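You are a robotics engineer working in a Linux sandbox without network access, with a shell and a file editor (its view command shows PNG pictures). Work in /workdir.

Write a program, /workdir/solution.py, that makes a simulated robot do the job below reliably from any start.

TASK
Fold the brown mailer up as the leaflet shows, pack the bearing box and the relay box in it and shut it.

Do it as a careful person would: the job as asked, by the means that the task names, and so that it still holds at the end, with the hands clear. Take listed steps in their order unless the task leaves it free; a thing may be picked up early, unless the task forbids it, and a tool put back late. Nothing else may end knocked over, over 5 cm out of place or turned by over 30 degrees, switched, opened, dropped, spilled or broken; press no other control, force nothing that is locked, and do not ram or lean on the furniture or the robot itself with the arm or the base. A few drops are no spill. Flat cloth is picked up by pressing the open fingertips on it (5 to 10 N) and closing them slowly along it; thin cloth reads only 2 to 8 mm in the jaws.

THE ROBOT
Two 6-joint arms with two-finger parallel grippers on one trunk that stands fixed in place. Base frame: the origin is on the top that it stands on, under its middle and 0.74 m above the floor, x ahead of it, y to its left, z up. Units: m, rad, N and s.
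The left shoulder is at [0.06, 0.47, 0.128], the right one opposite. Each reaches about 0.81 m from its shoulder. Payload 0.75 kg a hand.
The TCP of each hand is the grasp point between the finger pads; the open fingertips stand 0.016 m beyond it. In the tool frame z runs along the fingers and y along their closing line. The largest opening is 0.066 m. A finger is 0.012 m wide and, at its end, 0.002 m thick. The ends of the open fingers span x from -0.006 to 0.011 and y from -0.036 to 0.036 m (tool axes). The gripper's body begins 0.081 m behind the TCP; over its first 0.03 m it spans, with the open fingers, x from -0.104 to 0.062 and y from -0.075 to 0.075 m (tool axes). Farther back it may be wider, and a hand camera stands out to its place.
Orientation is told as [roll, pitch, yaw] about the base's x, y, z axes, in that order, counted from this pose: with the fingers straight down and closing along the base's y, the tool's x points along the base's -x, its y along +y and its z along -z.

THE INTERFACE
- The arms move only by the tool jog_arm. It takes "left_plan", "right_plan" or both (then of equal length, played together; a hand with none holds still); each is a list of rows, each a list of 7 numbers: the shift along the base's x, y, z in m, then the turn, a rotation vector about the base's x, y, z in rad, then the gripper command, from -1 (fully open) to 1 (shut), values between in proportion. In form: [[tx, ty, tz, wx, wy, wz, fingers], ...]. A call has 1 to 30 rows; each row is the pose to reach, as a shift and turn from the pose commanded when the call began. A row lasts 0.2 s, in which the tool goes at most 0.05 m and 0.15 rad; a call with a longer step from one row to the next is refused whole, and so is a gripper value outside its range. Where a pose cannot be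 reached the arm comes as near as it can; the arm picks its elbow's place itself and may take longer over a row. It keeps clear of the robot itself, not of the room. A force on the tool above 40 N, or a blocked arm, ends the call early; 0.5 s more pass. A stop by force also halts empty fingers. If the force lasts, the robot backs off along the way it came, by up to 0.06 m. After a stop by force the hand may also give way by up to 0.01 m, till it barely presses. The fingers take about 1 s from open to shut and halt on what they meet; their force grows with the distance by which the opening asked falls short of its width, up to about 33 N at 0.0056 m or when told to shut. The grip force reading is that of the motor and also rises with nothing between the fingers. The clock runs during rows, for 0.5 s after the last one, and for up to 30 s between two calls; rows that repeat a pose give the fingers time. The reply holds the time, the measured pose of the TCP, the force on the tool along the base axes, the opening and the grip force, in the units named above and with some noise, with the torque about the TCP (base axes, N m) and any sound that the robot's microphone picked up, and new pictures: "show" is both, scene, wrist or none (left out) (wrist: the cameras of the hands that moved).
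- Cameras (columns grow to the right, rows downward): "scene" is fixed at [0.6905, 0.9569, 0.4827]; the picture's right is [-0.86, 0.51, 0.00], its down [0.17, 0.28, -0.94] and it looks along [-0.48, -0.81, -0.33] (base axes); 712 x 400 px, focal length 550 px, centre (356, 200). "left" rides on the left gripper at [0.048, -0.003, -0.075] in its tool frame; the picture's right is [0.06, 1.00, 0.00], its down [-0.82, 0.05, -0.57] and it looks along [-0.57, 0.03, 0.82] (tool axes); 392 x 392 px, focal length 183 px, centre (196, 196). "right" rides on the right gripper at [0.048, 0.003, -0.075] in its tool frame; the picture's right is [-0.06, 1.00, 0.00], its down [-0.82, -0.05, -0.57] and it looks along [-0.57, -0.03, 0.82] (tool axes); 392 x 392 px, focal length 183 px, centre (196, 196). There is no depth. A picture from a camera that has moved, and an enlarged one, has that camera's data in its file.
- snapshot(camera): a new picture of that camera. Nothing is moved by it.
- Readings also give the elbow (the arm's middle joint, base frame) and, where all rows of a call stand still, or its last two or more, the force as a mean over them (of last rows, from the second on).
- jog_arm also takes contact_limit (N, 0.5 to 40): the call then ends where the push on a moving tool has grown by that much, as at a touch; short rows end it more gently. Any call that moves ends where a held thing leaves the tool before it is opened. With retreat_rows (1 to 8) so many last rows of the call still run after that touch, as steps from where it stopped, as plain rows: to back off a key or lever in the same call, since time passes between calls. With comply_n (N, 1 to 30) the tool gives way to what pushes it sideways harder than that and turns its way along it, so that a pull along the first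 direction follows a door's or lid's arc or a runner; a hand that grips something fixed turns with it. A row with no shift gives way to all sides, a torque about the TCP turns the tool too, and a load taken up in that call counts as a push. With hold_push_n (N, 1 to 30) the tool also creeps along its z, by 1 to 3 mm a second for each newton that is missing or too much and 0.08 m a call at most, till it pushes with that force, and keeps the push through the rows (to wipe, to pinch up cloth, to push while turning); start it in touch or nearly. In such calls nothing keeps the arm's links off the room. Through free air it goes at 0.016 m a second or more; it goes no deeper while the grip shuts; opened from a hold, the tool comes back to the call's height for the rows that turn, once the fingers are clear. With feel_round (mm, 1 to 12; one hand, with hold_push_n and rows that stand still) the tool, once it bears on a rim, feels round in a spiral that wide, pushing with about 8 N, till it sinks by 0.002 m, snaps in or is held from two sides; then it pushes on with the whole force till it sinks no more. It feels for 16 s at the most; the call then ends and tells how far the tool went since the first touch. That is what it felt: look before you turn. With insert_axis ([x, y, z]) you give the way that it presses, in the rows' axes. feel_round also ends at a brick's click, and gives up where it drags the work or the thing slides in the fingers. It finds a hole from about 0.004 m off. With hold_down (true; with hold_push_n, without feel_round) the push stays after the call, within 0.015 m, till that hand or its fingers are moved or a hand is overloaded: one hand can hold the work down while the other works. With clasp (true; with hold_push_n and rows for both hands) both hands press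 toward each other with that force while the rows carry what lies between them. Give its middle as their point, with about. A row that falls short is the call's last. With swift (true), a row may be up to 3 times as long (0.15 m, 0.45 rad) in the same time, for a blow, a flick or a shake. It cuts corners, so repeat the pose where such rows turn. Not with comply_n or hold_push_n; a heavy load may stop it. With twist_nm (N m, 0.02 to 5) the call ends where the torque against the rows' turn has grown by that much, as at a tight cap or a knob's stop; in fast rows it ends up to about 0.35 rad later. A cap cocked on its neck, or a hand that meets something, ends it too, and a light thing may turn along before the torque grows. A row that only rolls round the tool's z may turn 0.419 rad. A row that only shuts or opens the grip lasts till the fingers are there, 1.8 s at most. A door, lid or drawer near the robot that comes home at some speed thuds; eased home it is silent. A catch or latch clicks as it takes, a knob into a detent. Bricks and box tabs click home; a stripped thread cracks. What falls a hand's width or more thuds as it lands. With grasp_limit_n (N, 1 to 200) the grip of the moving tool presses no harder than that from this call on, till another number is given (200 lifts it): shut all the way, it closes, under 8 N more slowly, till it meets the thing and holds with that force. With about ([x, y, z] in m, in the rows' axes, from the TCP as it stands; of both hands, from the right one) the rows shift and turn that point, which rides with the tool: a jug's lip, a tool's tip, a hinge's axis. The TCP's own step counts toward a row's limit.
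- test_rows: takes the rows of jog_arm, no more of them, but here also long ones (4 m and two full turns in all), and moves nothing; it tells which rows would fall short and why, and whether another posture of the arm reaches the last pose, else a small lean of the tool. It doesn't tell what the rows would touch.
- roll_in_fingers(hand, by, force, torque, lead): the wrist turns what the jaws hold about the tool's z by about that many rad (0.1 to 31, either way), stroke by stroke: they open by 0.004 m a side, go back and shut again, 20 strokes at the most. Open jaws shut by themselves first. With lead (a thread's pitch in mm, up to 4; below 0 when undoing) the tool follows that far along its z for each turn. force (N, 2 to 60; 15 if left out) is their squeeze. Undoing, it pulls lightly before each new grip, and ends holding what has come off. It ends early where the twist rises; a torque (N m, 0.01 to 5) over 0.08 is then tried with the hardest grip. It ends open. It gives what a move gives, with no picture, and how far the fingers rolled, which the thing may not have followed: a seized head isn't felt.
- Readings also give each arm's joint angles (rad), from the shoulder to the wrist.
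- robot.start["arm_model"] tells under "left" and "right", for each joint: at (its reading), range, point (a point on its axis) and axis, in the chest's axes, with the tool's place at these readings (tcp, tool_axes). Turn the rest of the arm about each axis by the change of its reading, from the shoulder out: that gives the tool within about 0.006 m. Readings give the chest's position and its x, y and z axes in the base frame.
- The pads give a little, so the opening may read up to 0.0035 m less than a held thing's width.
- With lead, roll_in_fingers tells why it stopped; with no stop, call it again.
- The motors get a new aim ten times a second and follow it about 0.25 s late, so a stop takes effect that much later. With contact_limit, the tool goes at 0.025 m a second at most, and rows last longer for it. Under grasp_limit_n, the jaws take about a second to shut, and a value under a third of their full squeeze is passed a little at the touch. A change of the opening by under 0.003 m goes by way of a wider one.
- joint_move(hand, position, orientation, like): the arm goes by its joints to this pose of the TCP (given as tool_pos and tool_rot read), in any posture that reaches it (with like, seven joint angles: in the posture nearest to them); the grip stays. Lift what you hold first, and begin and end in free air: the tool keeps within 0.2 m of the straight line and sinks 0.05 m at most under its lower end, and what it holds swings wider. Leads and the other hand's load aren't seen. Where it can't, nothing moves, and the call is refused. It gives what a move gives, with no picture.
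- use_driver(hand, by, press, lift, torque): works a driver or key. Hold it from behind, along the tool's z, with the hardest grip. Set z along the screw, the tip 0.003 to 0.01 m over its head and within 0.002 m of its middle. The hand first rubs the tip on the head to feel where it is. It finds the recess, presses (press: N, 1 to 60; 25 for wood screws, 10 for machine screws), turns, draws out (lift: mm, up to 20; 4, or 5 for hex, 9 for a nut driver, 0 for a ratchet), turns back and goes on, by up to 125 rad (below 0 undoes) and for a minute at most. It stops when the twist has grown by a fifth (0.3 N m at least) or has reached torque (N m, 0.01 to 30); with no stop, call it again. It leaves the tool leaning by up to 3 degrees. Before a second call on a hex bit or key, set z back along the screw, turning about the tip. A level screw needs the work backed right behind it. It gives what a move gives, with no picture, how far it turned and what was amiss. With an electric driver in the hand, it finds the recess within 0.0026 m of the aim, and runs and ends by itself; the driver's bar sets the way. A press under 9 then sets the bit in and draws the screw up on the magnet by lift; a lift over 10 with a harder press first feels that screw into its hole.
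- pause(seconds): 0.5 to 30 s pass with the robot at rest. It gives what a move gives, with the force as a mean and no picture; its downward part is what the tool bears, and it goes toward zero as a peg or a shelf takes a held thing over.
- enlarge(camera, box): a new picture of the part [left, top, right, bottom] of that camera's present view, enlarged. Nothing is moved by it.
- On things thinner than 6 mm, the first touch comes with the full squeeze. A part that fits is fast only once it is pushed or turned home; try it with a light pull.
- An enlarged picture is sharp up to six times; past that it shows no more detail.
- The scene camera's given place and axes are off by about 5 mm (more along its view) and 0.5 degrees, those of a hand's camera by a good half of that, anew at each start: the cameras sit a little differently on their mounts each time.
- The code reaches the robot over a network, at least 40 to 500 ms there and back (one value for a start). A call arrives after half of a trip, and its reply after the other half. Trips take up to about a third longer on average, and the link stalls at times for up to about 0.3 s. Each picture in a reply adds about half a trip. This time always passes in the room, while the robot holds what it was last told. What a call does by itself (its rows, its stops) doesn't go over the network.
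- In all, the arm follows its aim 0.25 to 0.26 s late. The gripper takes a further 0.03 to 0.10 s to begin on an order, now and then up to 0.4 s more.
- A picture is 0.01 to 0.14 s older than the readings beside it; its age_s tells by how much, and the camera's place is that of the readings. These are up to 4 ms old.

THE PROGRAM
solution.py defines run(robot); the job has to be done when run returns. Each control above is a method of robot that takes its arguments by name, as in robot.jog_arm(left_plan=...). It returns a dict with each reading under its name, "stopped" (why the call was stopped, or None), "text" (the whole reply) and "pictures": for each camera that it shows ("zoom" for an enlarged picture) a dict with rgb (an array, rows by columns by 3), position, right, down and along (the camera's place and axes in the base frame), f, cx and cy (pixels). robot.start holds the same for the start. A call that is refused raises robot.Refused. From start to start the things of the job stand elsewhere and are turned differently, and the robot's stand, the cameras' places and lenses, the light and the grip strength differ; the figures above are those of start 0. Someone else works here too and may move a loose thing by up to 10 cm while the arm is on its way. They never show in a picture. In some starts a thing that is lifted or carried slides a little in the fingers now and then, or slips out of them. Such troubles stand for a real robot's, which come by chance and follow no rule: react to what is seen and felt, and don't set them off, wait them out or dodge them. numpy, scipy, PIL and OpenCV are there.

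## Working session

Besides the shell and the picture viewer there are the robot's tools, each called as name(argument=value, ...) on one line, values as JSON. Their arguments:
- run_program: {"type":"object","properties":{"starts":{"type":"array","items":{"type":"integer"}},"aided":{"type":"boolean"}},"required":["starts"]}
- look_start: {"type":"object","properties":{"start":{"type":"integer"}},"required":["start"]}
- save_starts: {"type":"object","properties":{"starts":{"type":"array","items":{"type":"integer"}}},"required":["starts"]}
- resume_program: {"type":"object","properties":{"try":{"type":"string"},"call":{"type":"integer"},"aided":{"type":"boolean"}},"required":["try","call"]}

Start 0 reads:
time_s: 0.0
left_tool_pos: [0.3063, 0.1763, 0.2827]
left_tool_rot: [0.012, 0.009, -0.004]
left_force: [0.5, 0.2, 0.7]
left_moment: [0.02, 0.0, 0.0]
left_grip_width: 0.066
left_grip_force: 0.1
left_joint angles: [0.873, 0.113, 0.0, 1.246, 0.0, 1.798, 0.869]
left_elbow: [0.1202, 0.3992, 0.4191]
right_tool_pos: [0.3402, -0.0912, 0.2045]
right_tool_rot: [-0.014, 0.01, 0.005]
right_force: [-0.5, -0.2, 0.7]
right_moment: [0.0, -0.05, 0.0]
right_grip_width: 0.066
right_grip_force: 0.0
right_joint angles: [0.934, 0.415, 0.0, 1.07, 0.002, 1.674, 0.929]
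right_elbow: [0.1649, -0.329, 0.378]
chest position: [-0.0, -0.0002, 0.1281]
chest axes: [[1.0, 0.0004, 0.0], [-0.0004, 1.0, 0.0], [0.0, 0.0, 1.0]]
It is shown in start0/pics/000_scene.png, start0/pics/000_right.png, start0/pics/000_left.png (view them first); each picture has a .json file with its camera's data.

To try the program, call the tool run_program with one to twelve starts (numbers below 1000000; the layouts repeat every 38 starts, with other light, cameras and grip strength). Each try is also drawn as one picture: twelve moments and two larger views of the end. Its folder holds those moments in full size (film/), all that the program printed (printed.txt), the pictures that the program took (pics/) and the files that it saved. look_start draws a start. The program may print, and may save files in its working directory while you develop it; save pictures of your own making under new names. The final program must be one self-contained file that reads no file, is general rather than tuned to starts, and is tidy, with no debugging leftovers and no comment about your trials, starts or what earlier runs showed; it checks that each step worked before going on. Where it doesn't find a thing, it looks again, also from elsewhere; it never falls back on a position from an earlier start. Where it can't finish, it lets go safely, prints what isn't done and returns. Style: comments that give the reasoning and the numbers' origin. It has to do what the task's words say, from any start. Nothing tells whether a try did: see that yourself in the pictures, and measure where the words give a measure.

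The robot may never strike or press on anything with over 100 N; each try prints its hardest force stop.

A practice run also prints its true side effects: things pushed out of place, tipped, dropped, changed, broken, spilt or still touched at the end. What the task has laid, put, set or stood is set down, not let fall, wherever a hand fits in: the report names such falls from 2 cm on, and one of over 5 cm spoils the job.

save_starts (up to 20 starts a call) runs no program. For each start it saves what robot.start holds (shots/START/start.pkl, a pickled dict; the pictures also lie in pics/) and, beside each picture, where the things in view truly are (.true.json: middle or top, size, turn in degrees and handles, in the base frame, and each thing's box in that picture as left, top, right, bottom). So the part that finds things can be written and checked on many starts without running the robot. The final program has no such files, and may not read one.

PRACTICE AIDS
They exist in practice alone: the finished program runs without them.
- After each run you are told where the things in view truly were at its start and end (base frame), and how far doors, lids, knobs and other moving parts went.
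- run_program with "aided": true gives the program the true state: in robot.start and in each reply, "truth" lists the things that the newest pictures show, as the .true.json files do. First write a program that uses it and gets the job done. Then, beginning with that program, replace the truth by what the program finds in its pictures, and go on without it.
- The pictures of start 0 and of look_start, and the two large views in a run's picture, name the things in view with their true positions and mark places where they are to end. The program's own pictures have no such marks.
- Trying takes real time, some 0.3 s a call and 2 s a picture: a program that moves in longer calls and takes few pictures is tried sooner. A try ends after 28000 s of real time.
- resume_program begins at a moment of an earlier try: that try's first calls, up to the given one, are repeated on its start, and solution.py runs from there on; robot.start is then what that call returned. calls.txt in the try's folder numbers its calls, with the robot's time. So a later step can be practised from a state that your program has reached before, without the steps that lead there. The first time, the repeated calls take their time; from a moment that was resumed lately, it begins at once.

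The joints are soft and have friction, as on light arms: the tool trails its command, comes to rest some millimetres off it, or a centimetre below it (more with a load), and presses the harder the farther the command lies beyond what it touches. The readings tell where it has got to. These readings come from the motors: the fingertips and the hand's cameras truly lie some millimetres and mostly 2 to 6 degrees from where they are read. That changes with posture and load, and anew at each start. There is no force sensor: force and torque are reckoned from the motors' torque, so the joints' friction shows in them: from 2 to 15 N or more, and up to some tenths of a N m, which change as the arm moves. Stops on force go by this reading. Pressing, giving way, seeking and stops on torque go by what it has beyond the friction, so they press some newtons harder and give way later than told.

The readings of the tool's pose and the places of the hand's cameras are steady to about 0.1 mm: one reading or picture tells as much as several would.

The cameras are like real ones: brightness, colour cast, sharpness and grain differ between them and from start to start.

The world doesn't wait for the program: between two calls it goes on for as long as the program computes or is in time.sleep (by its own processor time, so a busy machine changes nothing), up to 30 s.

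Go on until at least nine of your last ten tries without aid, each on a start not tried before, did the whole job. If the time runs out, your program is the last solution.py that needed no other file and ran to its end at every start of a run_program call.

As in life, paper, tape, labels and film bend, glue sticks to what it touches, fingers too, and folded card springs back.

```bash
cd /workdir; ls -laR . | head -50; cat start0/pics/*.json; nproc; free -g; python3 -c "import sys; print(sys.version)"; pip list 2>/dev/null | head -80
```

```text
.:
total 16
drwxr-xr-x  4 agent agent 4096 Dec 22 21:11 .
drwxr-xr-x 22 root  root  4096 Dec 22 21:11 ..
drwxr-xr-x  2 agent agent 4096 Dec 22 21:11 pics
drwxr-xr-x  3 agent agent 4096 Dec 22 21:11 start0

./pics:
total 8
drwxr-xr-x 2 agent agent 4096 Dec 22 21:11 .
drwxr-xr-x 4 agent agent 4096 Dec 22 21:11 ..

./start0:
total 12
drwxr-xr-x 3 agent agent 4096 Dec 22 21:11 .
drwxr-xr-x 4 agent agent 4096 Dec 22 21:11 ..
drwxr-xr-x 2 agent agent 4096 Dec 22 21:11 pics

./start0/pics:
total 808
drwxr-xr-x 2 agent agent   4096 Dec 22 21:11 .
drwxr-xr-x 3 agent agent   4096 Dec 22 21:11 ..
-rw-r--r-- 1 agent agent    198 Jan  1  1970 000_left.json
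-rw-r--r-- 1 agent agent 225065 Jan  1  1970 000_left.png
-rw-r--r-- 1 agent agent    200 Jan  1  1970 000_right.json
-rw-r--r-- 1 agent agent 219705 Jan  1  1970 000_right.png
-rw-r--r-- 1 agent agent    198 Jan  1  1970 000_scene.json
-rw-r--r-- 1 agent agent 360259 Jan  1  1970 000_scene.png
{"position": [0.2605, 0.1733, 0.3583], "right": [-0.0577, 0.9982, 0.0138], "down": [0.8222, 0.0397, 0.5678], "along": [0.5663, 0.0442, -0.8231], "f": 183.3, "cx": 196.0, "cy": 196.0, "age_s": 0.014}{"position": [0.2943, -0.0882, 0.2811], "right": [0.0544, 0.9984, -0.0122], "down": [0.823, -0.0379, 0.5669], "along": [0.5655, -0.0409, -0.8237], "f": 183.3, "cx": 196.0, "cy": 196.0, "age_s": 0.049}{"position": [0.6905, 0.9569, 0.4827], "right": [-0.8628, 0.5055, 0.0], "down": [0.1662, 0.2836, -0.9444], "along": [-0.4774, -0.8149, -0.3287], "f": 549.5, "cx": 356.0, "cy": 200.0, "age_s": 0.024}2
               total        used        free      shared  buff/cache   available
Mem:               3           0           3           0           0           3
Swap:              0           0           0
3.13.15 (main, Aug  5 2026, 12:25:43) [GCC 15.3.0]
```

View /workdir/start0/pics/000_scene.png

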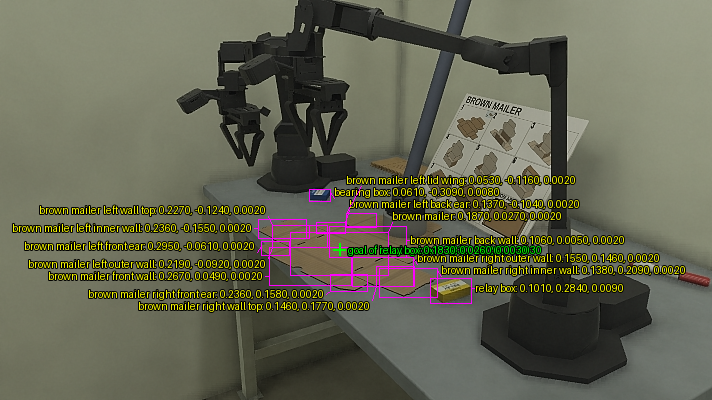

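View /workdir/start0/pics/000_right.png

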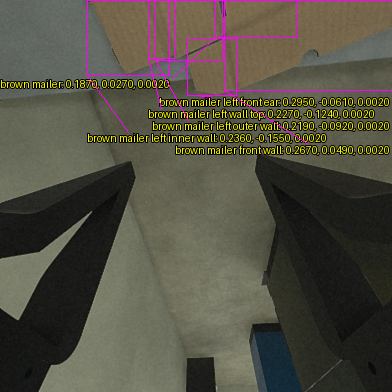

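View /workdir/start0/pics/000_left.png

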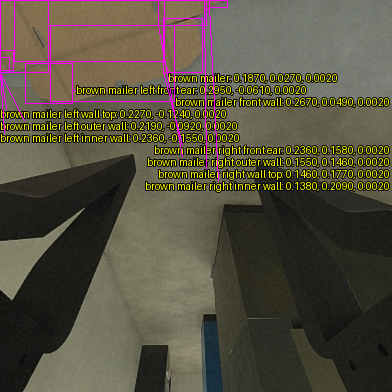

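save_starts(starts=[0,1,2,3,4,5,6,7,8,9,10,11,12,13,14,15,16,17,18,19])

```text
shots/0: start.pkl, pics/000_scene.true.json, pics/000_right.true.json, pics/000_left.true.json
shots/1: start.pkl, pics/000_scene.true.json, pics/000_right.true.json, pics/000_left.true.json
shots/2: start.pkl, pics/000_scene.true.json, pics/000_right.true.json, pics/000_left.true.json
shots/3: start.pkl, pics/000_scene.true.json, pics/000_right.true.json, pics/000_left.true.json
shots/4: start.pkl, pics/000_scene.true.json, pics/000_right.true.json, pics/000_left.true.json
shots/5: start.pkl, pics/000_scene.true.json, pics/000_right.true.json, pics/000_left.true.json
shots/6: start.pkl, pics/000_scene.true.json, pics/000_right.true.json, pics/000_left.true.json
shots/7: start.pkl, pics/000_scene.true.json, pics/000_right.true.json, pics/000_left.true.json
shots/8: start.pkl, pics/000_scene.true.json, pics/000_right.true.json, pics/000_left.true.json
shots/9: start.pkl, pics/000_scene.true.json, pics/000_right.true.json, pics/000_left.true.json
shots/10: start.pkl, pics/000_scene.true.json, pics/000_right.true.json, pics/000_left.true.json
shots/11: start.pkl, pics/000_scene.true.json, pics/000_right.true.json, pics/000_left.true.json
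shots/12: start.pkl, pics/000_scene.true.json, pics/000_right.true.json, pics/000_left.true.json
shots/13: start.pkl, pics/000_scene.true.json, pics/000_right.true.json, pics/000_left.true.json
shots/14: start.pkl, pics/000_scene.true.json, pics/000_right.true.json, pics/000_left.true.json
shots/15: start.pkl, pics/000_scene.true.json, pics/000_right.true.json, pics/000_left.true.json
shots/16: start.pkl, pics/000_scene.true.json, pics/000_right.true.json, pics/000_left.true.json
shots/17: start.pkl, pics/000_scene.true.json, pics/000_right.true.json, pics/000_left.true.json
shots/18: start.pkl, pics/000_scene.true.json, pics/000_right.true.json, pics/000_left.true.json
shots/19: start.pkl, pics/000_scene.true.json, pics/000_right.true.json, pics/000_left.true.json
```

```bash
cd /workdir; cat > solution.py <<'EOF'
import numpy as np, pickle
from PIL import Image
def run(robot):
    s=robot.start
    print({k:v for k,v in s.items() if k!='pictures'})
    for i,b in enumerate([[420,85,600,245],[450,85,530,150],[510,100,595,170],[430,130,510,200],[490,145,580,215],[420,170,500,235],[480,180,560,245],[240,190,460,310]]):
        r=robot.enlarge(camera='scene',box=b)
        print(r['text'])
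        print(r['pictures']['zoom']['rgb'].shape)
EOF
```

```text
(no output)
```

run_program(starts=[0], aided=true)

```text
start 0: the program ran to its end; ended at 1 s after 8 calls; force stops 0; side effects: none; picture: runs/002_start0/film.png
truly, at the start (base frame, m): brown mailer middle [0.187, 0.027, 0.002], turned 105.0 degrees; bearing box middle [0.061, -0.309, 0.008], turned -130.0 degrees; brown mailer inside top [0.183, 0.026, 0.003], turned 105.0 degrees; relay box middle [0.101, 0.284, 0.009], turned -1.0 degrees; brown mailer left front ear middle [0.295, -0.061, 0.002], turned to -0.0 degrees (shut 90.0, open 0.0); brown mailer left wall top middle [0.227, -0.124, 0.002], turned to 0.0 degrees (shut 90.0, open 0.0); brown mailer left outer wall middle [0.219, -0.092, 0.002], turned to -0.0 degrees (shut 90.0, open 0.0); brown mailer left inner wall middle [0.236, -0.155, 0.002], turned to 0.0 degrees (shut 90.0, open 0.0); brown mailer front wall middle [0.267, 0.049, 0.002], turned to 0.0 degrees (shut 90.0, open 0.0); brown mailer left back ear middle [0.137, -0.104, 0.002], turned to 0.0 degrees (shut 90.0, open 0.0); brown mailer right front ear middle [0.236, 0.158, 0.002], turned to -0.0 degrees (shut 90.0, open 0.0); brown mailer right outer wall middle [0.155, 0.146, 0.002], turned to -0.0 degrees (shut 90.0, open 0.0); brown mailer back wall middle [0.106, 0.005, 0.002], turned to -0.0 degrees (shut 90.0, open 0.0); brown mailer right wall top middle [0.146, 0.177, 0.002], turned to 0.0 degrees (shut 90.0, open 0.0); brown mailer right inner wall middle [0.138, 0.209, 0.002], turned to 0.0 degrees (shut 90.0, open 0.0); brown mailer left lid wing middle [0.053, -0.116, 0.002], turned to 0.0 degrees (shut 90.0, open 0.0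)
truly, at the end (base frame, m): brown mailer middle [0.187, 0.027, 0.002], turned 105.0 degrees; bearing box middle [0.061, -0.309, 0.008], turned -130.0 degrees; brown mailer inside top [0.183, 0.026, 0.003], turned 105.0 degrees; relay box middle [0.101, 0.284, 0.009], turned -1.0 degrees; brown mailer left front ear middle [0.295, -0.061, 0.002], turned to -0.0 degrees (shut 90.0, open 0.0); brown mailer left wall top middle [0.227, -0.124, 0.002], turned to 0.0 degrees (shut 90.0, open 0.0); brown mailer left outer wall middle [0.219, -0.092, 0.002], turned to -0.0 degrees (shut 90.0, open 0.0); brown mailer left inner wall middle [0.236, -0.155, 0.002], turned to 0.0 degrees (shut 90.0, open 0.0); brown mailer front wall middle [0.267, 0.049, 0.002], turned to 0.0 degrees (shut 90.0, open 0.0); brown mailer left back ear middle [0.137, -0.104, 0.002], turned to 0.0 degrees (shut 90.0, open 0.0); brown mailer right front ear middle [0.236, 0.158, 0.002], turned to -0.0 degrees (shut 90.0, open 0.0); brown mailer right outer wall middle [0.155, 0.146, 0.002], turned to -0.0 degrees (shut 90.0, open 0.0); brown mailer back wall middle [0.106, 0.005, 0.002], turned to -0.0 degrees (shut 90.0, open 0.0); brown mailer right wall top middle [0.146, 0.177, 0.002], turned to 0.0 degrees (shut 90.0, open 0.0); brown mailer right inner wall middle [0.138, 0.209, 0.002], turned to 0.0 degrees (shut 90.0, open 0.0); brown mailer left lid wing middle [0.053, -0.116, 0.002], turned to 0.0 degrees (shut 90.0, open 0.0)
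truly, parts that move: brown mailer left front ear turns from 90 (shut) to 0 (open) degrees: -0 at the start, -0 to -0 on the way, -0 at the end; brown mailer left wall top turns from 90 (shut) to 0 (open) degrees: 0 at the start, 0 to 0 on the way, 0 at the end; brown mailer left outer wall turns from 90 (shut) to 0 (open) degrees: -0 at the start, -0 to -0 on the way, -0 at the end; brown mailer left inner wall turns from 90 (shut) to 0 (open) degrees: 0 at the start, 0 to 0 on the way, 0 at the end; brown mailer front wall turns from 90 (shut) to 0 (open) degrees: 0 at the start, 0 to 0 on the way, 0 at the end; brown mailer left back ear turns from 90 (shut) to 0 (open) degrees: 0 at the start, 0 to 0 on the way, 0 at the end; brown mailer right front ear turns from 90 (shut) to 0 (open) degrees: -0 at the start, -0 to -0 on the way, -0 at the end; brown mailer right outer wall turns from 90 (shut) to 0 (open) degrees: -0 at the start, -0 to -0 on the way, -0 at the end
: [90.0, 0.0]}, {'name': 'brown mailer right inner wall', 'centre': [0.138, 0.209, 0.002], 'handles': [[0.132, 0.229, 0.002]], 'moves': 'turns', 'axis': [0.97, 0.26, 0.0], 'pivot': [0.145, 0.181, 0.002], 'now': 0.0, 'shut_open': [90.0, 0.0]}, {'name': 'brown mailer left lid wing', 'centre': [0.053, -0.116, 0.002], 'handles': [[0.048, -0.139, 0.002]], 'moves': 'turns', 'axis': [-0.97, -0.26, 0.0], 'pivot': [0.05, -0.095, 0.002], 'now': 0.0, 'shut_open': [90.0, 0.0]}], 'arm_model': {'left': {'at': [0.87301, 0.11345, 0.0, 1.24547, 0.00017, 1.79804, 0.86917], 'range': [[-3.05433, 3.05433], [-1.81514, 1.22173], [0.0, 0.0], [0.03491, 3.10669], [-3.05433, 3.05433], [-1.8326, 2.19911], [-3.05433, 3.05433]], 'point': [[0.06, 0.47, -0.048], [0.06, 0.47, 0.0], [0.06, 0.47, 0.0], [0.1198, 0.3986, 0.2914], [0.2455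, 0.2488, 0.3334], [0.3083, 0.1739, 0.3544], [0.3072, 0.1751, 0.2497]], 'axis': [[0.0, 0.0, -1.0], [0.7663, 0.6425, 0.0], [0.0, 0.0, 0.0], [0.7663, 0.6425, 0.0], [-0.6281, 0.7492, -0.2102], [0.7663, 0.6425, -0.0002], [0.0101, -0.0117, 0.9999]], 'slides': [False, False, False, False, False, False, False], 'tcp': [0.3064, 0.1762, 0.1547], 'tool_axes': [[-1.0, 0.0032, 0.0093], [0.0033, 0.9999, 0.0117], [-0.0093, 0.0117, -0.9999]]}, 'right': {'at': [0.9334, 0.41556, 0.0, 1.06919, 0.00122, 1.67412, 0.92817], 'range': [[-3.05433, 3.05433], [-1.81514, 1.22173], [0.0, 0.0], [0.03491, 3.10669], [-3.05433, 3.05433], [-1.8326, 2.19911], [-3.05433, 3.05433]], 'point': [[0.06, -0.47, -0.048], [0.06, -0.47, 0.0], [0.06, -0.47, 0.0], [0.1645, -0.3289, 0.2505], [0.2831, -0.1688, 0.2676], [0.3424, -0.0887, 0.2762], [0.3412, -0.0901, 0.1715]], 'axis': [[0.0, 0.0, 1.0], [-0.8036, 0.5952, 0.0], [0.0, 0.0, 0.0], [-0.8036, 0.5952, 0.0], [0.593, 0.8007, 0.0858], [-0.8037, 0.5951, 0.0012], [-0.0113, -0.0132, -0.9998]], 'slides': [False, False, False, False, False, False, False], 'tcp': [0.3402, -0.0913, 0.0765], 'tool_axes': [[-0.9999, -0.0044, 0.0105], [-0.0045, 0.9999, -0.0132], [-0.0105, -0.0132, -0.9999]]}}}
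2.50 times; it has an f, cx and cy of its own
(400, 712, 3)
6.15 times; it has an f, cx and cy of its own
(400, 712, 3)
5.71 times; it has an f, cx and cy of its own
(400, 712, 3)
5.71 times; it has an f, cx and cy of its own
(400, 712, 3)
5.71 times; it has an f, cx and cy of its own
(400, 712, 3)
6.15 times; it has an f, cx and cy of its own
(400, 712, 3)
6.15 times; it has an f, cx and cy of its own
(400, 712, 3)
3.24 times; it has an f, cx and cy of its own
(400, 712, 3)
```

```bash
cd /workdir; ls -R runs/002_start0; cat runs/002_start0/printed.txt | head -c 9000; echo; cat shots/0/pics/000_scene.true.json | head -c 3000
```

```text
runs/002_start0:
calls.txt
film
film.png
pics
printed.txt
solution.py

runs/002_start0/film:
00_0s.png
01_0s.png
02_0s.png
03_0s.png
04_0s.png
05_0s.png
06_1s.png
07_1s.png
08_1s.png
09_1s.png
10_1s.png
11_1s.png

runs/002_start0/pics:
000_left.json
000_left.png
000_right.json
000_right.png
000_scene.json
000_scene.png
001_zoom.json
001_zoom.png
002_zoom.json
002_zoom.png
003_zoom.json
003_zoom.png
004_zoom.json
004_zoom.png
005_zoom.json
005_zoom.png
006_zoom.json
006_zoom.png
007_zoom.json
007_zoom.png
008_zoom.json
008_zoom.png
{'stopped': None, 'text': 'time_s: 0.0\nleft_tool_pos: [0.3063, 0.1763, 0.2827]\nleft_tool_rot: [0.012, 0.009, -0.004]\nleft_force: [0.5, 0.2, 0.7]\nleft_moment: [0.02, 0.0, 0.0]\nleft_grip_width: 0.066\nleft_grip_force: 0.1\nleft_joint angles: [0.873, 0.113, 0.0, 1.246, 0.0, 1.798, 0.869]\nleft_elbow: [0.1202, 0.3992, 0.4191]\nright_tool_pos: [0.3402, -0.0912, 0.2045]\nright_tool_rot: [-0.014, 0.01, 0.005]\nright_force: [-0.5, -0.2, 0.7]\nright_moment: [0.0, -0.05, 0.0]\nright_grip_width: 0.066\nright_grip_force: 0.0\nright_joint angles: [0.934, 0.415, 0.0, 1.07, 0.002, 1.674, 0.929]\nright_elbow: [0.1649, -0.329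, 0.378]\nchest position: [-0.0, -0.0002, 0.1281]\nchest axes: [[1.0, 0.0004, 0.0], [-0.0004, 1.0, 0.0], [0.0, 0.0, 1.0]]', 'time_s': 0.0, 'left_tool_pos': [0.3063, 0.1763, 0.2827], 'left_tool_rot': [0.012, 0.009, -0.004], 'left_force': [0.5, 0.2, 0.7], 'left_moment': [0.02, 0.0, 0.0], 'left_grip_width': 0.066, 'left_grip_force': 0.1, 'left_joint angles': [0.873, 0.113, 0.0, 1.246, 0.0, 1.798, 0.869], 'left_elbow': [0.1202, 0.3992, 0.4191], 'right_tool_pos': [0.3402, -0.0912, 0.2045], 'right_tool_rot': [-0.014, 0.01, 0.005], 'right_force': [-0.5, -0.2, 0.7], 'right_moment': [0.0, -0.05, 0.0], 'right_grip_width': 0.066, 'right_grip_force': 0.0, 'right_joint angles': [0.934, 0.415, 0.0, 1.07, 0.002, 1.674, 0.929], 'right_elbow': [0.1649, -0.329, 0.378], 'chest position': [-0.0, -0.0002, 0.1281], 'chest axes': [[1.0, 0.0004, 0.0], [-0.0004, 1.0, 0.0], [0.0, 0.0, 1.0]], 'truth': [{'name': 'brown mailer', 'centre': [0.187, 0.027, 0.002], 'size': [0.186, 0.108, 0.003], 'yaw': 105.0, 'tilt': 0, 'foot_top_z': [0.0, 0.003]}, {'name': 'bearing box', 'centre': [0.061, -0.309, 0.008], 'size': [0.048, 0.048, 0.016], 'yaw': -130.0, 'tilt': 0, 'foot_top_z': [0.0, 0.016]}, {'name': 'brown mailer inside', 'top': [0.183, 0.026, 0.003], 'size': [0.142, 0.081], 'yaw': 105.0}, {'name': 'relay box', 'centre': [0.101, 0.284, 0.009], 'size': [0.062, 0.036, 0.017], 'yaw': -1.0, 'tilt': 0, 'foot_top_z': [0.0, 0.017]}, {'name': 'brown mailer left front ear', 'centre': [0.295, -0.061, 0.002], 'handles': [[0.296, -0.08, 0.002]], 'moves': 'turns', 'axis': [-0.97, -0.26, 0.0], 'pivot': [0.291, -0.038, 0.002], 'now': -0.0, 'shut_open': [90.0, 0.0]}, {'name': 'brown mailer left wall top', 'centre': [0.227, -0.124, 0.002], 'moves': 'turns', 'axis': [-0.97, -0.26, 0.0], 'pivot': [0.226, -0.12, 0.002], 'now':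 0.0, 'shut_open': [90.0, 0.0]}, {'name': 'brown mailer left outer wall', 'centre': [0.219, -0.092, 0.002], 'moves': 'turns', 'axis': [-0.97, -0.26, 0.0], 'pivot': [0.211, -0.063, 0.002], 'now': -0.0, 'shut_open': [90.0, 0.0]}, {'name': 'brown mailer left inner wall', 'centre': [0.236, -0.155, 0.002], 'handles': [[0.241, -0.175, 0.002]], 'moves': 'turns', 'axis': [-0.97, -0.26, 0.0], 'pivot': [0.228, -0.127, 0.002], 'now': 0.0, 'shut_open': [90.0, 0.0]}, {'name': 'brown mailer front wall', 'centre': [0.267, 0.049, 0.002], 'moves': 'turns', 'axis': [0.26, -0.97, 0.0], 'pivot': [0.239, 0.041, 0.002], 'now': 0.0, 'shut_open': [90.0, 0.0]}, {'name': 'brown mailer left back ear', 'centre': [0.137, -0.104, 0.002], 'handles': [[0.145, -0.121, 0.002]], 'moves': 'turns', 'axis': [-0.97, -0.26, 0.0], 'pivot': [0.129, -0.082, 0.002], 'now': 0.0, 'shut_open': [90.0, 0.0]}, {'name': 'brown mailer right front ear', 'centre': [0.236, 0.158, 0.002], 'handles': [[0.228, 0.175, 0.002]], 'moves': 'turns', 'axis': [0.97, 0.26, 0.0], 'pivot': [0.245, 0.136, 0.002], 'now': -0.0, 'shut_open': [90.0, 0.0]}, {'name': 'brown mailer right outer wall', 'centre': [0.155, 0.146, 0.002], 'moves': 'turns', 'axis': [0.97, 0.26, 0.0], 'pivot': [0.162, 0.117, 0.002], 'now': -0.0, 'shut_open': [90.0, 0.0]}, {'name': 'brown mailer back wall', 'centre': [0.106, 0.005, 0.002], 'moves': 'turns', 'axis': [-0.26, 0.97, 0.0], 'pivot': [0.134, 0.013, 0.002], 'now': -0.0, 'shut_open': [90.0, 0.0]}, {'name': 'brown mailer right wall top', 'centre': [0.146, 0.177, 0.002], 'moves': 'turns', 'axis': [0.97, 0.26, 0.0], 'pivot': [0.147, 0.174, 0.002], 'now': 0.0, 'shut_open': [90.0, 0.0]}, {'name': 'brown mailer right inner wall', 'centre': [0.138, 0.209, 0.002], 'handles': [[0.132, 0.229, 0.002]], 'moves': 'turns', 'axis':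 [0.97, 0.26, 0.0], 'pivot': [0.145, 0.181, 0.002], 'now': 0.0, 'shut_open': [90.0, 0.0]}, {'name': 'brown mailer left lid wing', 'centre': [0.053, -0.116, 0.002], 'handles': [[0.048, -0.139, 0.002]], 'moves': 'turns', 'axis': [-0.97, -0.26, 0.0], 'pivot': [0.05, -0.095, 0.002], 'now': 0.0, 'shut_open': [90.0, 0.0]}], 'arm_model': {'left': {'at': [0.87301, 0.11345, 0.0, 1.24547, 0.00017, 1.79804, 0.86917], 'range': [[-3.05433, 3.05433], [-1.81514, 1.22173], [0.0, 0.0], [0.03491, 3.10669], [-3.05433, 3.05433], [-1.8326, 2.19911], [-3.05433, 3.05433]], 'point': [[0.06, 0.47, -0.048], [0.06, 0.47, 0.0], [0.06, 0.47, 0.0], [0.1198, 0.3986, 0.2914], [0.2455, 0.2488, 0.3334], [0.3083, 0.1739, 0.3544], [0.3072, 0.1751, 0.2497]], 'axis': [[0.0, 0.0, -1.0], [0.7663, 0.6425, 0.0], [0.0, 0.0, 0.0], [0.7663, 0.6425, 0.0], [-0.6281, 0.7492, -0.2102], [0.7663, 0.6425, -0.0002], [0.0101, -0.0117, 0.9999]], 'slides': [False, False, False, False, False, False, False], 'tcp': [0.3064, 0.1762, 0.1547], 'tool_axes': [[-1.0, 0.0032, 0.0093], [0.0033, 0.9999, 0.0117], [-0.0093, 0.0117, -0.9999]]}, 'right': {'at': [0.9334, 0.41556, 0.0, 1.06919, 0.00122, 1.67412, 0.92817], 'range': [[-3.05433, 3.05433], [-1.81514, 1.22173], [0.0, 0.0], [0.03491, 3.10669], [-3.05433, 3.05433], [-1.8326, 2.19911], [-3.05433, 3.05433]], 'point': [[0.06, -0.47, -0.048], [0.06, -0.47, 0.0], [0.06, -0.47, 0.0], [0.1645, -0.3289, 0.2505], [0.2831, -0.1688, 0.2676], [0.3424, -0.0887, 0.2762], [0.3412, -0.0901, 0.1715]], 'axis': [[0.0, 0.0, 1.0], [-0.8036, 0.5952, 0.0], [0.0, 0.0, 0.0], [-0.8036, 0.5952, 0.0], [0.593, 0.8007, 0.0858], [-0.8037, 0.5951, 0.0012], [-0.0113, -0.0132, -0.9998]], 'slides': [False, False, False, False, False, False, False], 'tcp': [0.3402, -0.0913, 0.0765], 'tool_axes': [[-0.9999, -0.0044, 0.0105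], [-0.0045, 0.9999, -0.0132], [-0.0105, -0.0132, -0.9999]]}}}
2.50 times; it has an f, cx and cy of its own
(400, 712, 3)
6.15 times; it has an f, cx and cy of its own
(400, 712, 3)
5.71 times; it has an f, cx and cy of its own
(400, 712, 3)
5.71 times; it has an f, cx and cy of its own
(400, 712, 3)
5.71 times; it has an f, cx and cy of its own
(400, 712, 3)
6.15 times; it has an f, cx and cy of its own
(400, 712, 3)
6.15 times; it has an f, cx and cy of its own
(400, 712, 3)
3.24 times; it has an f, cx and cy of its own
(400, 712, 3)

{"time_s": 0.0, "things": [{"name": "brown mailer", "centre": [0.187, 0.027, 0.002], "size": [0.186, 0.108, 0.003], "yaw": 105.0, "tilt": 0, "foot_top_z": [0.0, 0.003], "box": [290, 232, 388, 275]}, {"name": "bearing box", "centre": [0.061, -0.309, 0.008], "size": [0.048, 0.048, 0.016], "yaw": -130.0, "tilt": 0, "foot_top_z": [0.0, 0.016], "box": [309, 189, 330, 201]}, {"name": "brown mailer inside", "top": [0.183, 0.026, 0.003], "size": [0.142, 0.081], "yaw": 105.0}, {"name": "relay box", "centre": [0.101, 0.284, 0.009], "size": [0.062, 0.036, 0.017], "yaw": -1.0, "tilt": 0, "foot_top_z": [0.0, 0.017], "box": [430, 278, 471, 303]}, {"name": "brown mailer left front ear", "centre": [0.295, -0.061, 0.002], "handles": [[0.296, -0.08, 0.002]], "moves": "turns", "axis": [-0.97, -0.26, 0.0], "pivot": [0.291, -0.038, 0.002], "now": -0.0, "shut_open": [90.0, 0.0], "box": [261, 241, 289, 255]}, {"name": "brown mailer left wall top", "centre": [0.227, -0.124, 0.002], "moves": "turns", "axis": [-0.97, -0.26, 0.0], "pivot": [0.226, -0.12, 0.002], "now": 0.0, "shut_open": [90.0, 0.0], "box": [272, 225, 309, 238]}, {"name": "brown mailer left outer wall", "centre": [0.219, -0.092, 0.002], "moves": "turns", "axis": [-0.97, -0.26, 0.0], "pivot": [0.211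, -0.063, 0.002], "now": -0.0, "shut_open": [90.0, 0.0], "box": [272, 225, 327, 247]}, {"name": "brown mailer left inner wall", "centre": [0.236, -0.155, 0.002], "handles": [[0.241, -0.175, 0.002]], "moves": "turns", "axis": [-0.97, -0.26, 0.0], "pivot": [0.228, -0.127, 0.002], "now": 0.0, "shut_open": [90.0, 0.0], "box": [258, 219, 306, 238]}, {"name": "brown mailer front wall", "centre": [0.267, 0.049, 0.002], "moves": "turns", "axis": [0.26, -0.97, 0.0], "pivot": [0.239, 0.041, 0.002], "now": 0.0, "shut_open": [90.0, 0.0], "box": [269, 247, 351, 285]}, {"name": "brown mailer left back ear", "centre": [0.137, -0.104, 0.002], "handles": [[0.145, -0.121, 0.002]], "moves": "turns", "axis": [-0.97, -0.26, 0.0], "pivot": [0.129, -0.082, 0.002], "now": 0.0, "shut_open": [90.0, 0.0], "box": [316, 222, 345, 233]}, {"name": "brown mailer right front ear", "centre": [0.236, 0.158, 0.002], "handles": [[0.228, 0.175, 0.002]], "moves": "turns", "axis": [0.97, 0.26, 0.0], "pivot": [0.245, 0.136, 0.002], "now": -0.0, "shut_open": [90.0, 0.0], "box": [330, 274, 367, 291]}, {"name": "brown mailer right outer wall", "centre": [0.155, 0.146, 0.002], "moves": "turns", "axis": [0.97, 0.26, 0.0], "pivot": [0.162, 0.117, 0.002], "now": -0.0, "shut_open": [90.0, 0.0], "box": [352, 257, 413, 286]}, {"name": "brown mailer back wall", "centre": [0.106, 0.005, 0.002], "moves": "turns", "axis": [-0.26, 0.97, 0.0], "pivot": [0.134, 0.013, 0.002], "now": -0.0, "shut_open": [90.0, 0.0], "box": [329, 226, 406, 257]}, {"name": "brown mailer right wall top", "centre": [0.146, 0.177, 0.002], "moves": "turns", "axis": [0.97, 0.26, 0.0], "pivot": [0.147, 0.174, 0.002], "now": 0.0, "shut_open": [90.0, 0.0], "box": [376, 266, 414, 286]}, {"name": "bro
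```

View /workdir/runs/002_start0/pics/001_zoom.png

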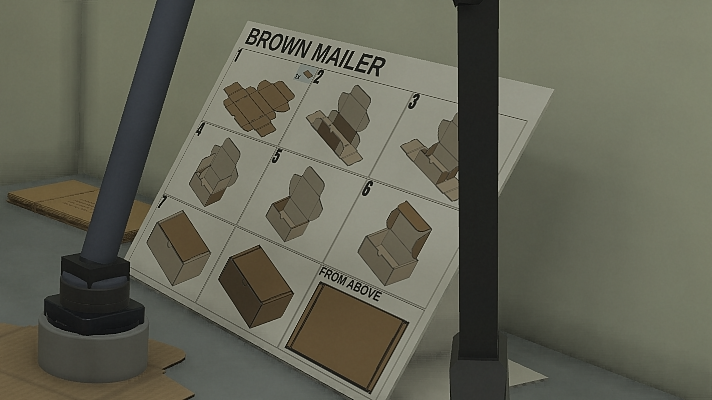

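View /workdir/runs/002_start0/pics/008_zoom.png

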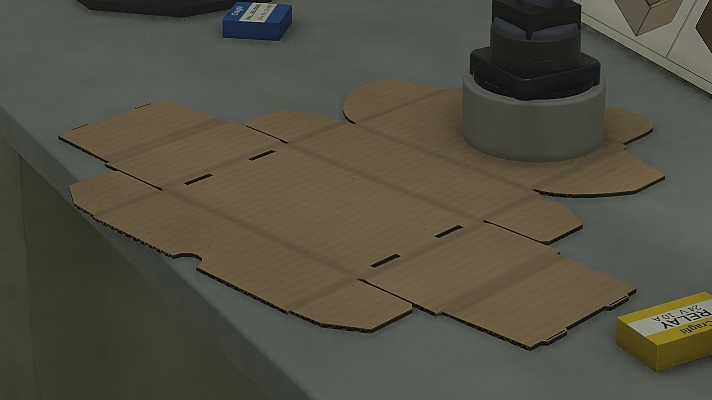

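View /workdir/runs/002_start0/pics/002_zoom.png

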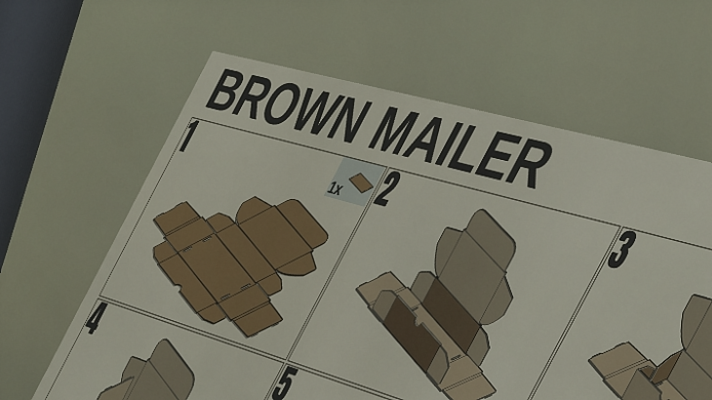

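View /workdir/runs/002_start0/pics/004_zoom.png

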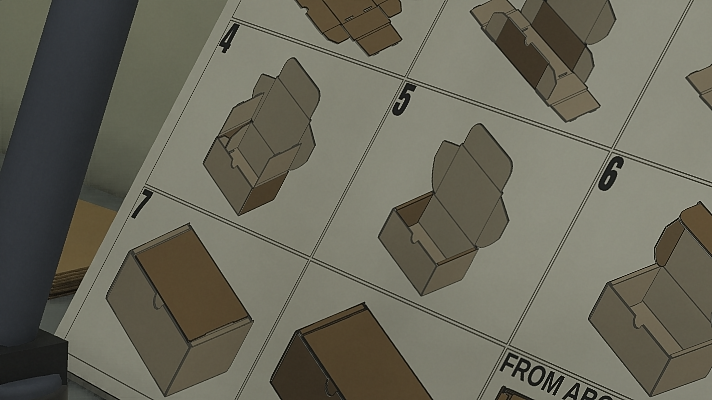

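View /workdir/runs/002_start0/film.png

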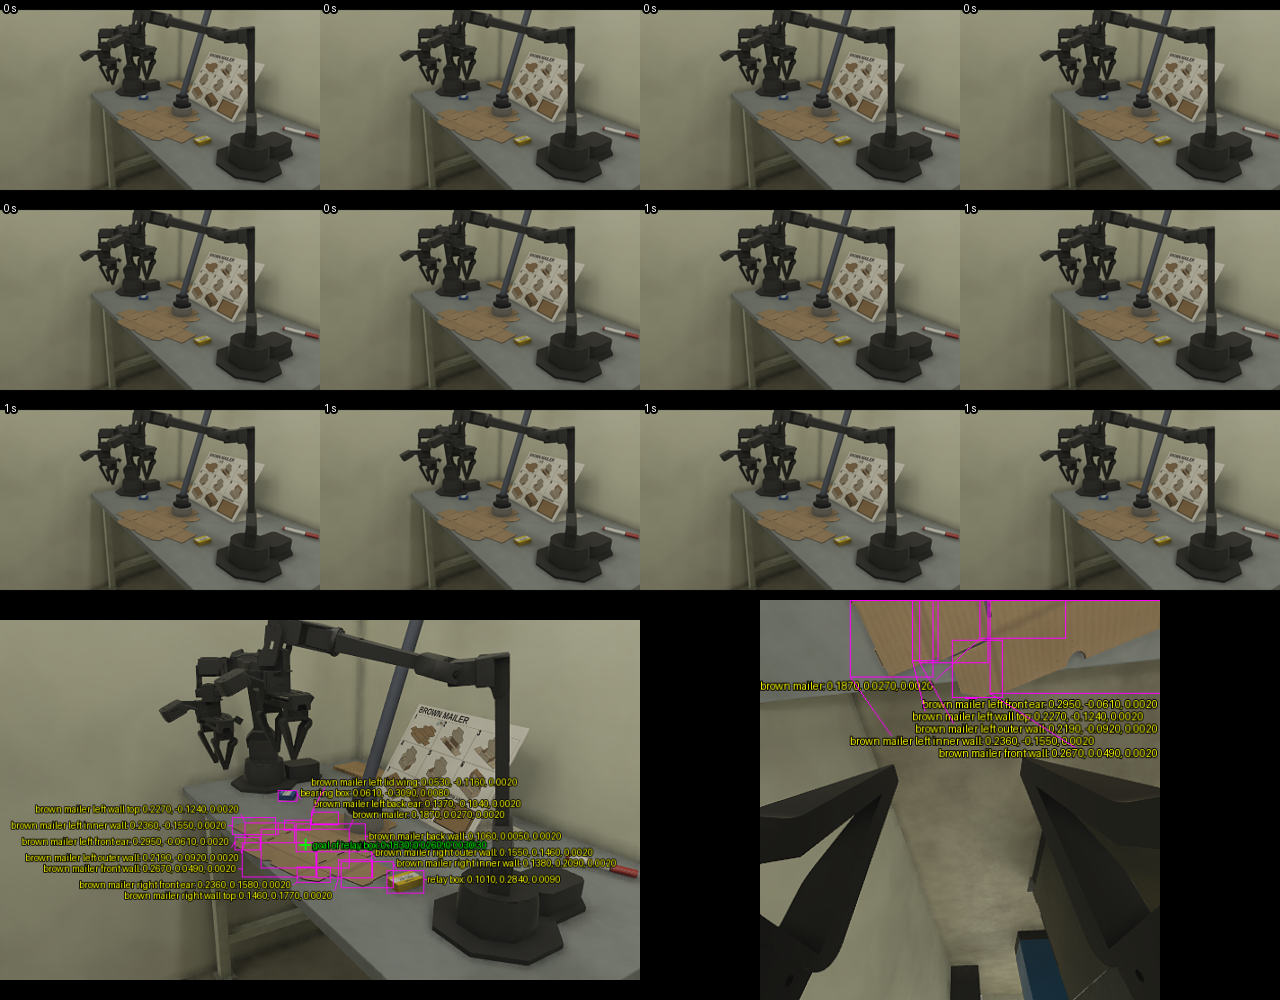

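```bash
cd /workdir; cat > montage.py <<'EOF'
import sys
from PIL import Image, ImageDraw
def montage(files,out,cols,scale=1.0,crop=None,labels=None):
    ims=[Image.open(f).convert('RGB') for f in files]
    if crop: ims=[i.crop(crop) for i in ims]
    ims=[i.resize((int(i.width*scale),int(i.height*scale)),Image.LANCZOS) for i in ims]
    w=max(i.width for i in ims);h=max(i.height for i in ims)
    rows=(len(ims)+cols-1)//cols
    M=Image.new('RGB',(w*cols,h*rows))
    d=ImageDraw.Draw(M)
    for k,i in enumerate(ims):
        M.paste(i,((k%cols)*w,(k//cols)*h))
        d.text(((k%cols)*w+3,(k//cols)*h+3),labels[k] if labels else '/'.join(files[k].split('/')[-3:]),fill=(255,255,0))
    M.save(out)
if __name__=='__main__':
    montage(sys.argv[4:],sys.argv[1],int(sys.argv[2]),float(sys.argv[3]))
EOF
python3 montage.py pics/m1.png 3 0.9 $(for i in 0 1 2 3 4 5 6 7 8 9 10 11; do echo shots/$i/pics/000_scene.png; done)
python3 - <<'EOF'
import json,pickle
for s in range(20):
    T={}
    for c in ['scene','left','right']:
        for t in json.load(open(f'/workdir/shots/{s}/pics/000_{c}.true.json'))['things']: T[t['name']]=t
    st=pickle.load(open(f'/workdir/shots/{s}/start.pkl','rb'))
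    print(s,[(n,t.get('centre'),t.get('size'),t.get('yaw')) for n,t in T.items() if 'moves' not in t and 'inside' not in n], len(T), st['pictures']['scene']['position'], st['pictures']['scene']['f'])
EOF
python3 -c "import mujoco" ; python3 -c "import numpy,scipy,cv2;print(numpy.__version__,scipy.__version__,cv2.__version__)"; which gcc g++ cc clang; python3 -c "import matplotlib"; python3 -c "import numba"
```

```text
0 [('brown mailer', [0.187, 0.027, 0.002], [0.186, 0.108, 0.003], 105.0), ('bearing box', [0.061, -0.309, 0.008], [0.048, 0.048, 0.016], -130.0), ('relay box', [0.101, 0.284, 0.009], [0.062, 0.036, 0.017], -1.0)] 16 [0.6905 0.9569 0.4827] 549.5
1 [('brown mailer', [0.226, 0.013, 0.002], [0.186, 0.108, 0.003], 75.0), ('bearing box', [0.128, -0.266, 0.008], [0.048, 0.048, 0.016], -114.0), ('relay box', [0.174, 0.254, 0.009], [0.062, 0.036, 0.017], -109.0)] 16 [0.6373 0.6948 0.3445] 549.5
2 [('brown mailer', [0.16, -0.004, 0.002], [0.186, 0.108, 0.003], 99.0), ('bearing box', [0.03, -0.255, 0.008], [0.048, 0.048, 0.016], -55.0), ('relay box', [0.026, 0.191, 0.009], [0.062, 0.036, 0.017], -130.0)] 16 [0.8057 0.8193 0.4686] 549.5
3 [('brown mailer', [0.159, 0.022, 0.002], [0.186, 0.108, 0.003], 65.0), ('bearing box', [0.108, -0.353, 0.008], [0.048, 0.048, 0.016], 156.0), ('relay box', [0.088, 0.279, 0.009], [0.062, 0.036, 0.017], -35.0)] 16 [0.4498 0.7302 0.3537] 549.5
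4 [('brown mailer', [0.229, -0.033, 0.002], [0.186, 0.108, 0.003], 63.0), ('bearing box', [0.037, -0.208, 0.008], [0.048, 0.048, 0.016], 58.0), ('relay box', [0.18, 0.291, 0.009], [0.062, 0.036, 0.017], -88.0)] 16 [0.9229 0.8945 0.4819] 549.5
5 [('brown mailer', [0.142, -0.005, 0.002], [0.186, 0.108, 0.003], -95.0), ('bearing box', [0.232, 0.26, 0.008], [0.048, 0.048, 0.016], -59.0), ('relay box', [0.235, -0.252, 0.009], [0.062, 0.036, 0.017], 166.0), ('leaflet', [0.513, -0.084, 0.133], [0.42, 0.193, 0.265], -98.0)] 16 [-0.3079 -0.5558  0.4808] 549.5
6 [('brown mailer', [0.221, 0.021, 0.002], [0.186, 0.108, 0.003], 107.0), ('bearing box', [0.142, -0.189, 0.008], [0.048, 0.048, 0.016], -39.0), ('relay box', [0.014, 0.255, 0.009], [0.062, 0.036, 0.017], -161.0)] 16 [0.6972 0.6449 0.3971] 549.5
7 [('brown mailer', [0.238, -0.049, 0.002], [0.186, 0.108, 0.003], 91.0), ('bearing box', [0.104, -0.296, 0.008], [0.048, 0.048, 0.016], -76.0), ('relay box', [0.088, 0.269, 0.009], [0.062, 0.036, 0.017], -176.0)] 16 [0.5955 0.6277 0.4612] 549.5
8 [('brown mailer', [0.195, -0.059, 0.002], [0.186, 0.108, 0.003], 77.0), ('bearing box', [0.026, -0.217, 0.008], [0.048, 0.048, 0.016], 175.0), ('relay box', [0.277, 0.245, 0.009], [0.062, 0.036, 0.017], 84.0)] 16 [0.4551 0.1688 1.3537] 547.4
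9 [('brown mailer', [0.178, -0.018, 0.002], [0.186, 0.108, 0.003], 53.0), ('bearing box', [0.105, -0.254, 0.008], [0.048, 0.048, 0.016], 98.0), ('relay box', [-0.006, 0.265, 0.009], [0.062, 0.036, 0.017], -6.0)] 16 [0.6606 1.0526 0.3424] 549.5
10 [('brown mailer', [0.227, -0.049, 0.002], [0.186, 0.108, 0.003], 66.0), ('bearing box', [0.148, -0.353, 0.008], [0.048, 0.048, 0.016], -23.0), ('relay box', [0.131, 0.211, 0.009], [0.062, 0.036, 0.017], 179.0)] 16 [0.3851 1.0268 0.6015] 549.5
11 [('brown mailer', [0.231, 0.036, 0.002], [0.186, 0.108, 0.003], 68.0), ('bearing box', [0.304, -0.328, 0.008], [0.048, 0.048, 0.016], 161.0), ('relay box', [0.202, 0.38, 0.009], [0.062, 0.036, 0.017], -18.0)] 16 [0.6249 0.8527 0.345 ] 549.5
12 [('brown mailer', [0.24, -0.014, 0.002], [0.186, 0.108, 0.003], 106.0), ('bearing box', [0.084, -0.242, 0.008], [0.048, 0.048, 0.016], 87.0), ('relay box', [0.071, 0.168, 0.009], [0.062, 0.036, 0.017], 19.0)] 16 [0.3867 0.6782 0.4805] 549.5
13 [('brown mailer', [0.205, -0.042, 0.002], [0.186, 0.108, 0.003], 61.0), ('bearing box', [0.098, -0.265, 0.008], [0.048, 0.048, 0.016], -46.0), ('relay box', [0.002, 0.208, 0.009], [0.062, 0.036, 0.017], 123.0)] 16 [0.4363 0.7173 0.3661] 549.5
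14 [('brown mailer', [0.123, 0.017, 0.002], [0.186, 0.108, 0.003], -96.0), ('bearing box', [0.25, 0.202, 0.008], [0.048, 0.048, 0.016], 54.0), ('relay box', [0.191, -0.227, 0.009], [0.062, 0.036, 0.017], 94.0), ('leaflet', [0.493, -0.061, 0.133], [0.42, 0.193, 0.265], -100.0)] 16 [-0.6733 -0.6589  0.5646] 549.5
15 [('brown mailer', [0.168, -0.023, 0.002], [0.186, 0.108, 0.003], 90.0), ('bearing box', [0.031, -0.185, 0.008], [0.048, 0.048, 0.016], 96.0), ('relay box', [0.049, 0.185, 0.009], [0.062, 0.036, 0.017], -166.0)] 16 [0.6682 0.5284 0.4542] 549.5
16 [('brown mailer', [0.236, -0.043, 0.002], [0.186, 0.108, 0.003], 66.0), ('bearing box', [0.094, -0.321, 0.008], [0.048, 0.048, 0.016], -148.0), ('relay box', [0.011, 0.209, 0.009], [0.062, 0.036, 0.017], -40.0)] 16 [0.7647 0.938  0.4708] 549.5
17 [('brown mailer', [0.244, -0.031, 0.002], [0.186, 0.108, 0.003], 78.0), ('bearing box', [0.063, -0.206, 0.008], [0.048, 0.048, 0.016], 8.0), ('relay box', [0.13, 0.192, 0.009], [0.062, 0.036, 0.017], 175.0)] 16 [0.7044 0.5886 0.408 ] 549.5
18 [('brown mailer', [0.132, 0.017, 0.002], [0.186, 0.108, 0.003], 103.0), ('bearing box', [0.0, -0.206, 0.008], [0.048, 0.048, 0.016], -62.0), ('relay box', [0.006, 0.328, 0.009], [0.062, 0.036, 0.017], -145.0)] 6 [0.7606 1.085  0.4944] 549.5
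19 [('brown mailer', [0.183, 0.042, 0.002], [0.186, 0.108, 0.003], 96.0), ('bearing box', [0.032, -0.22, 0.008], [0.048, 0.048, 0.016], 160.0), ('relay box', [0.049, 0.23, 0.009], [0.062, 0.036, 0.017], -169.0)] 16 [ 0.7531 -0.5213  0.3496] 549.5
2.3.5 1.16.1 4.12.0which: no gcc in (/usr/local/sbin:/usr/local/bin:/usr/sbin:/usr/bin:/sbin:/bin)
which: no g++ in (/usr/local/sbin:/usr/local/bin:/usr/sbin:/usr/bin:/sbin:/bin)
which: no cc in (/usr/local/sbin:/usr/local/bin:/usr/sbin:/usr/bin:/sbin:/bin)
which: no clang in (/usr/local/sbin:/usr/local/bin:/usr/sbin:/usr/bin:/sbin:/bin)
Traceback (most recent call last):
  File "<string>", line 1, in <module>
    import matplotlib
ModuleNotFoundError: No module named 'matplotlib'
Traceback (most recent call last):
  File "<string>", line 1, in <module>
    import numba
ModuleNotFoundError: No module named 'numba'
```

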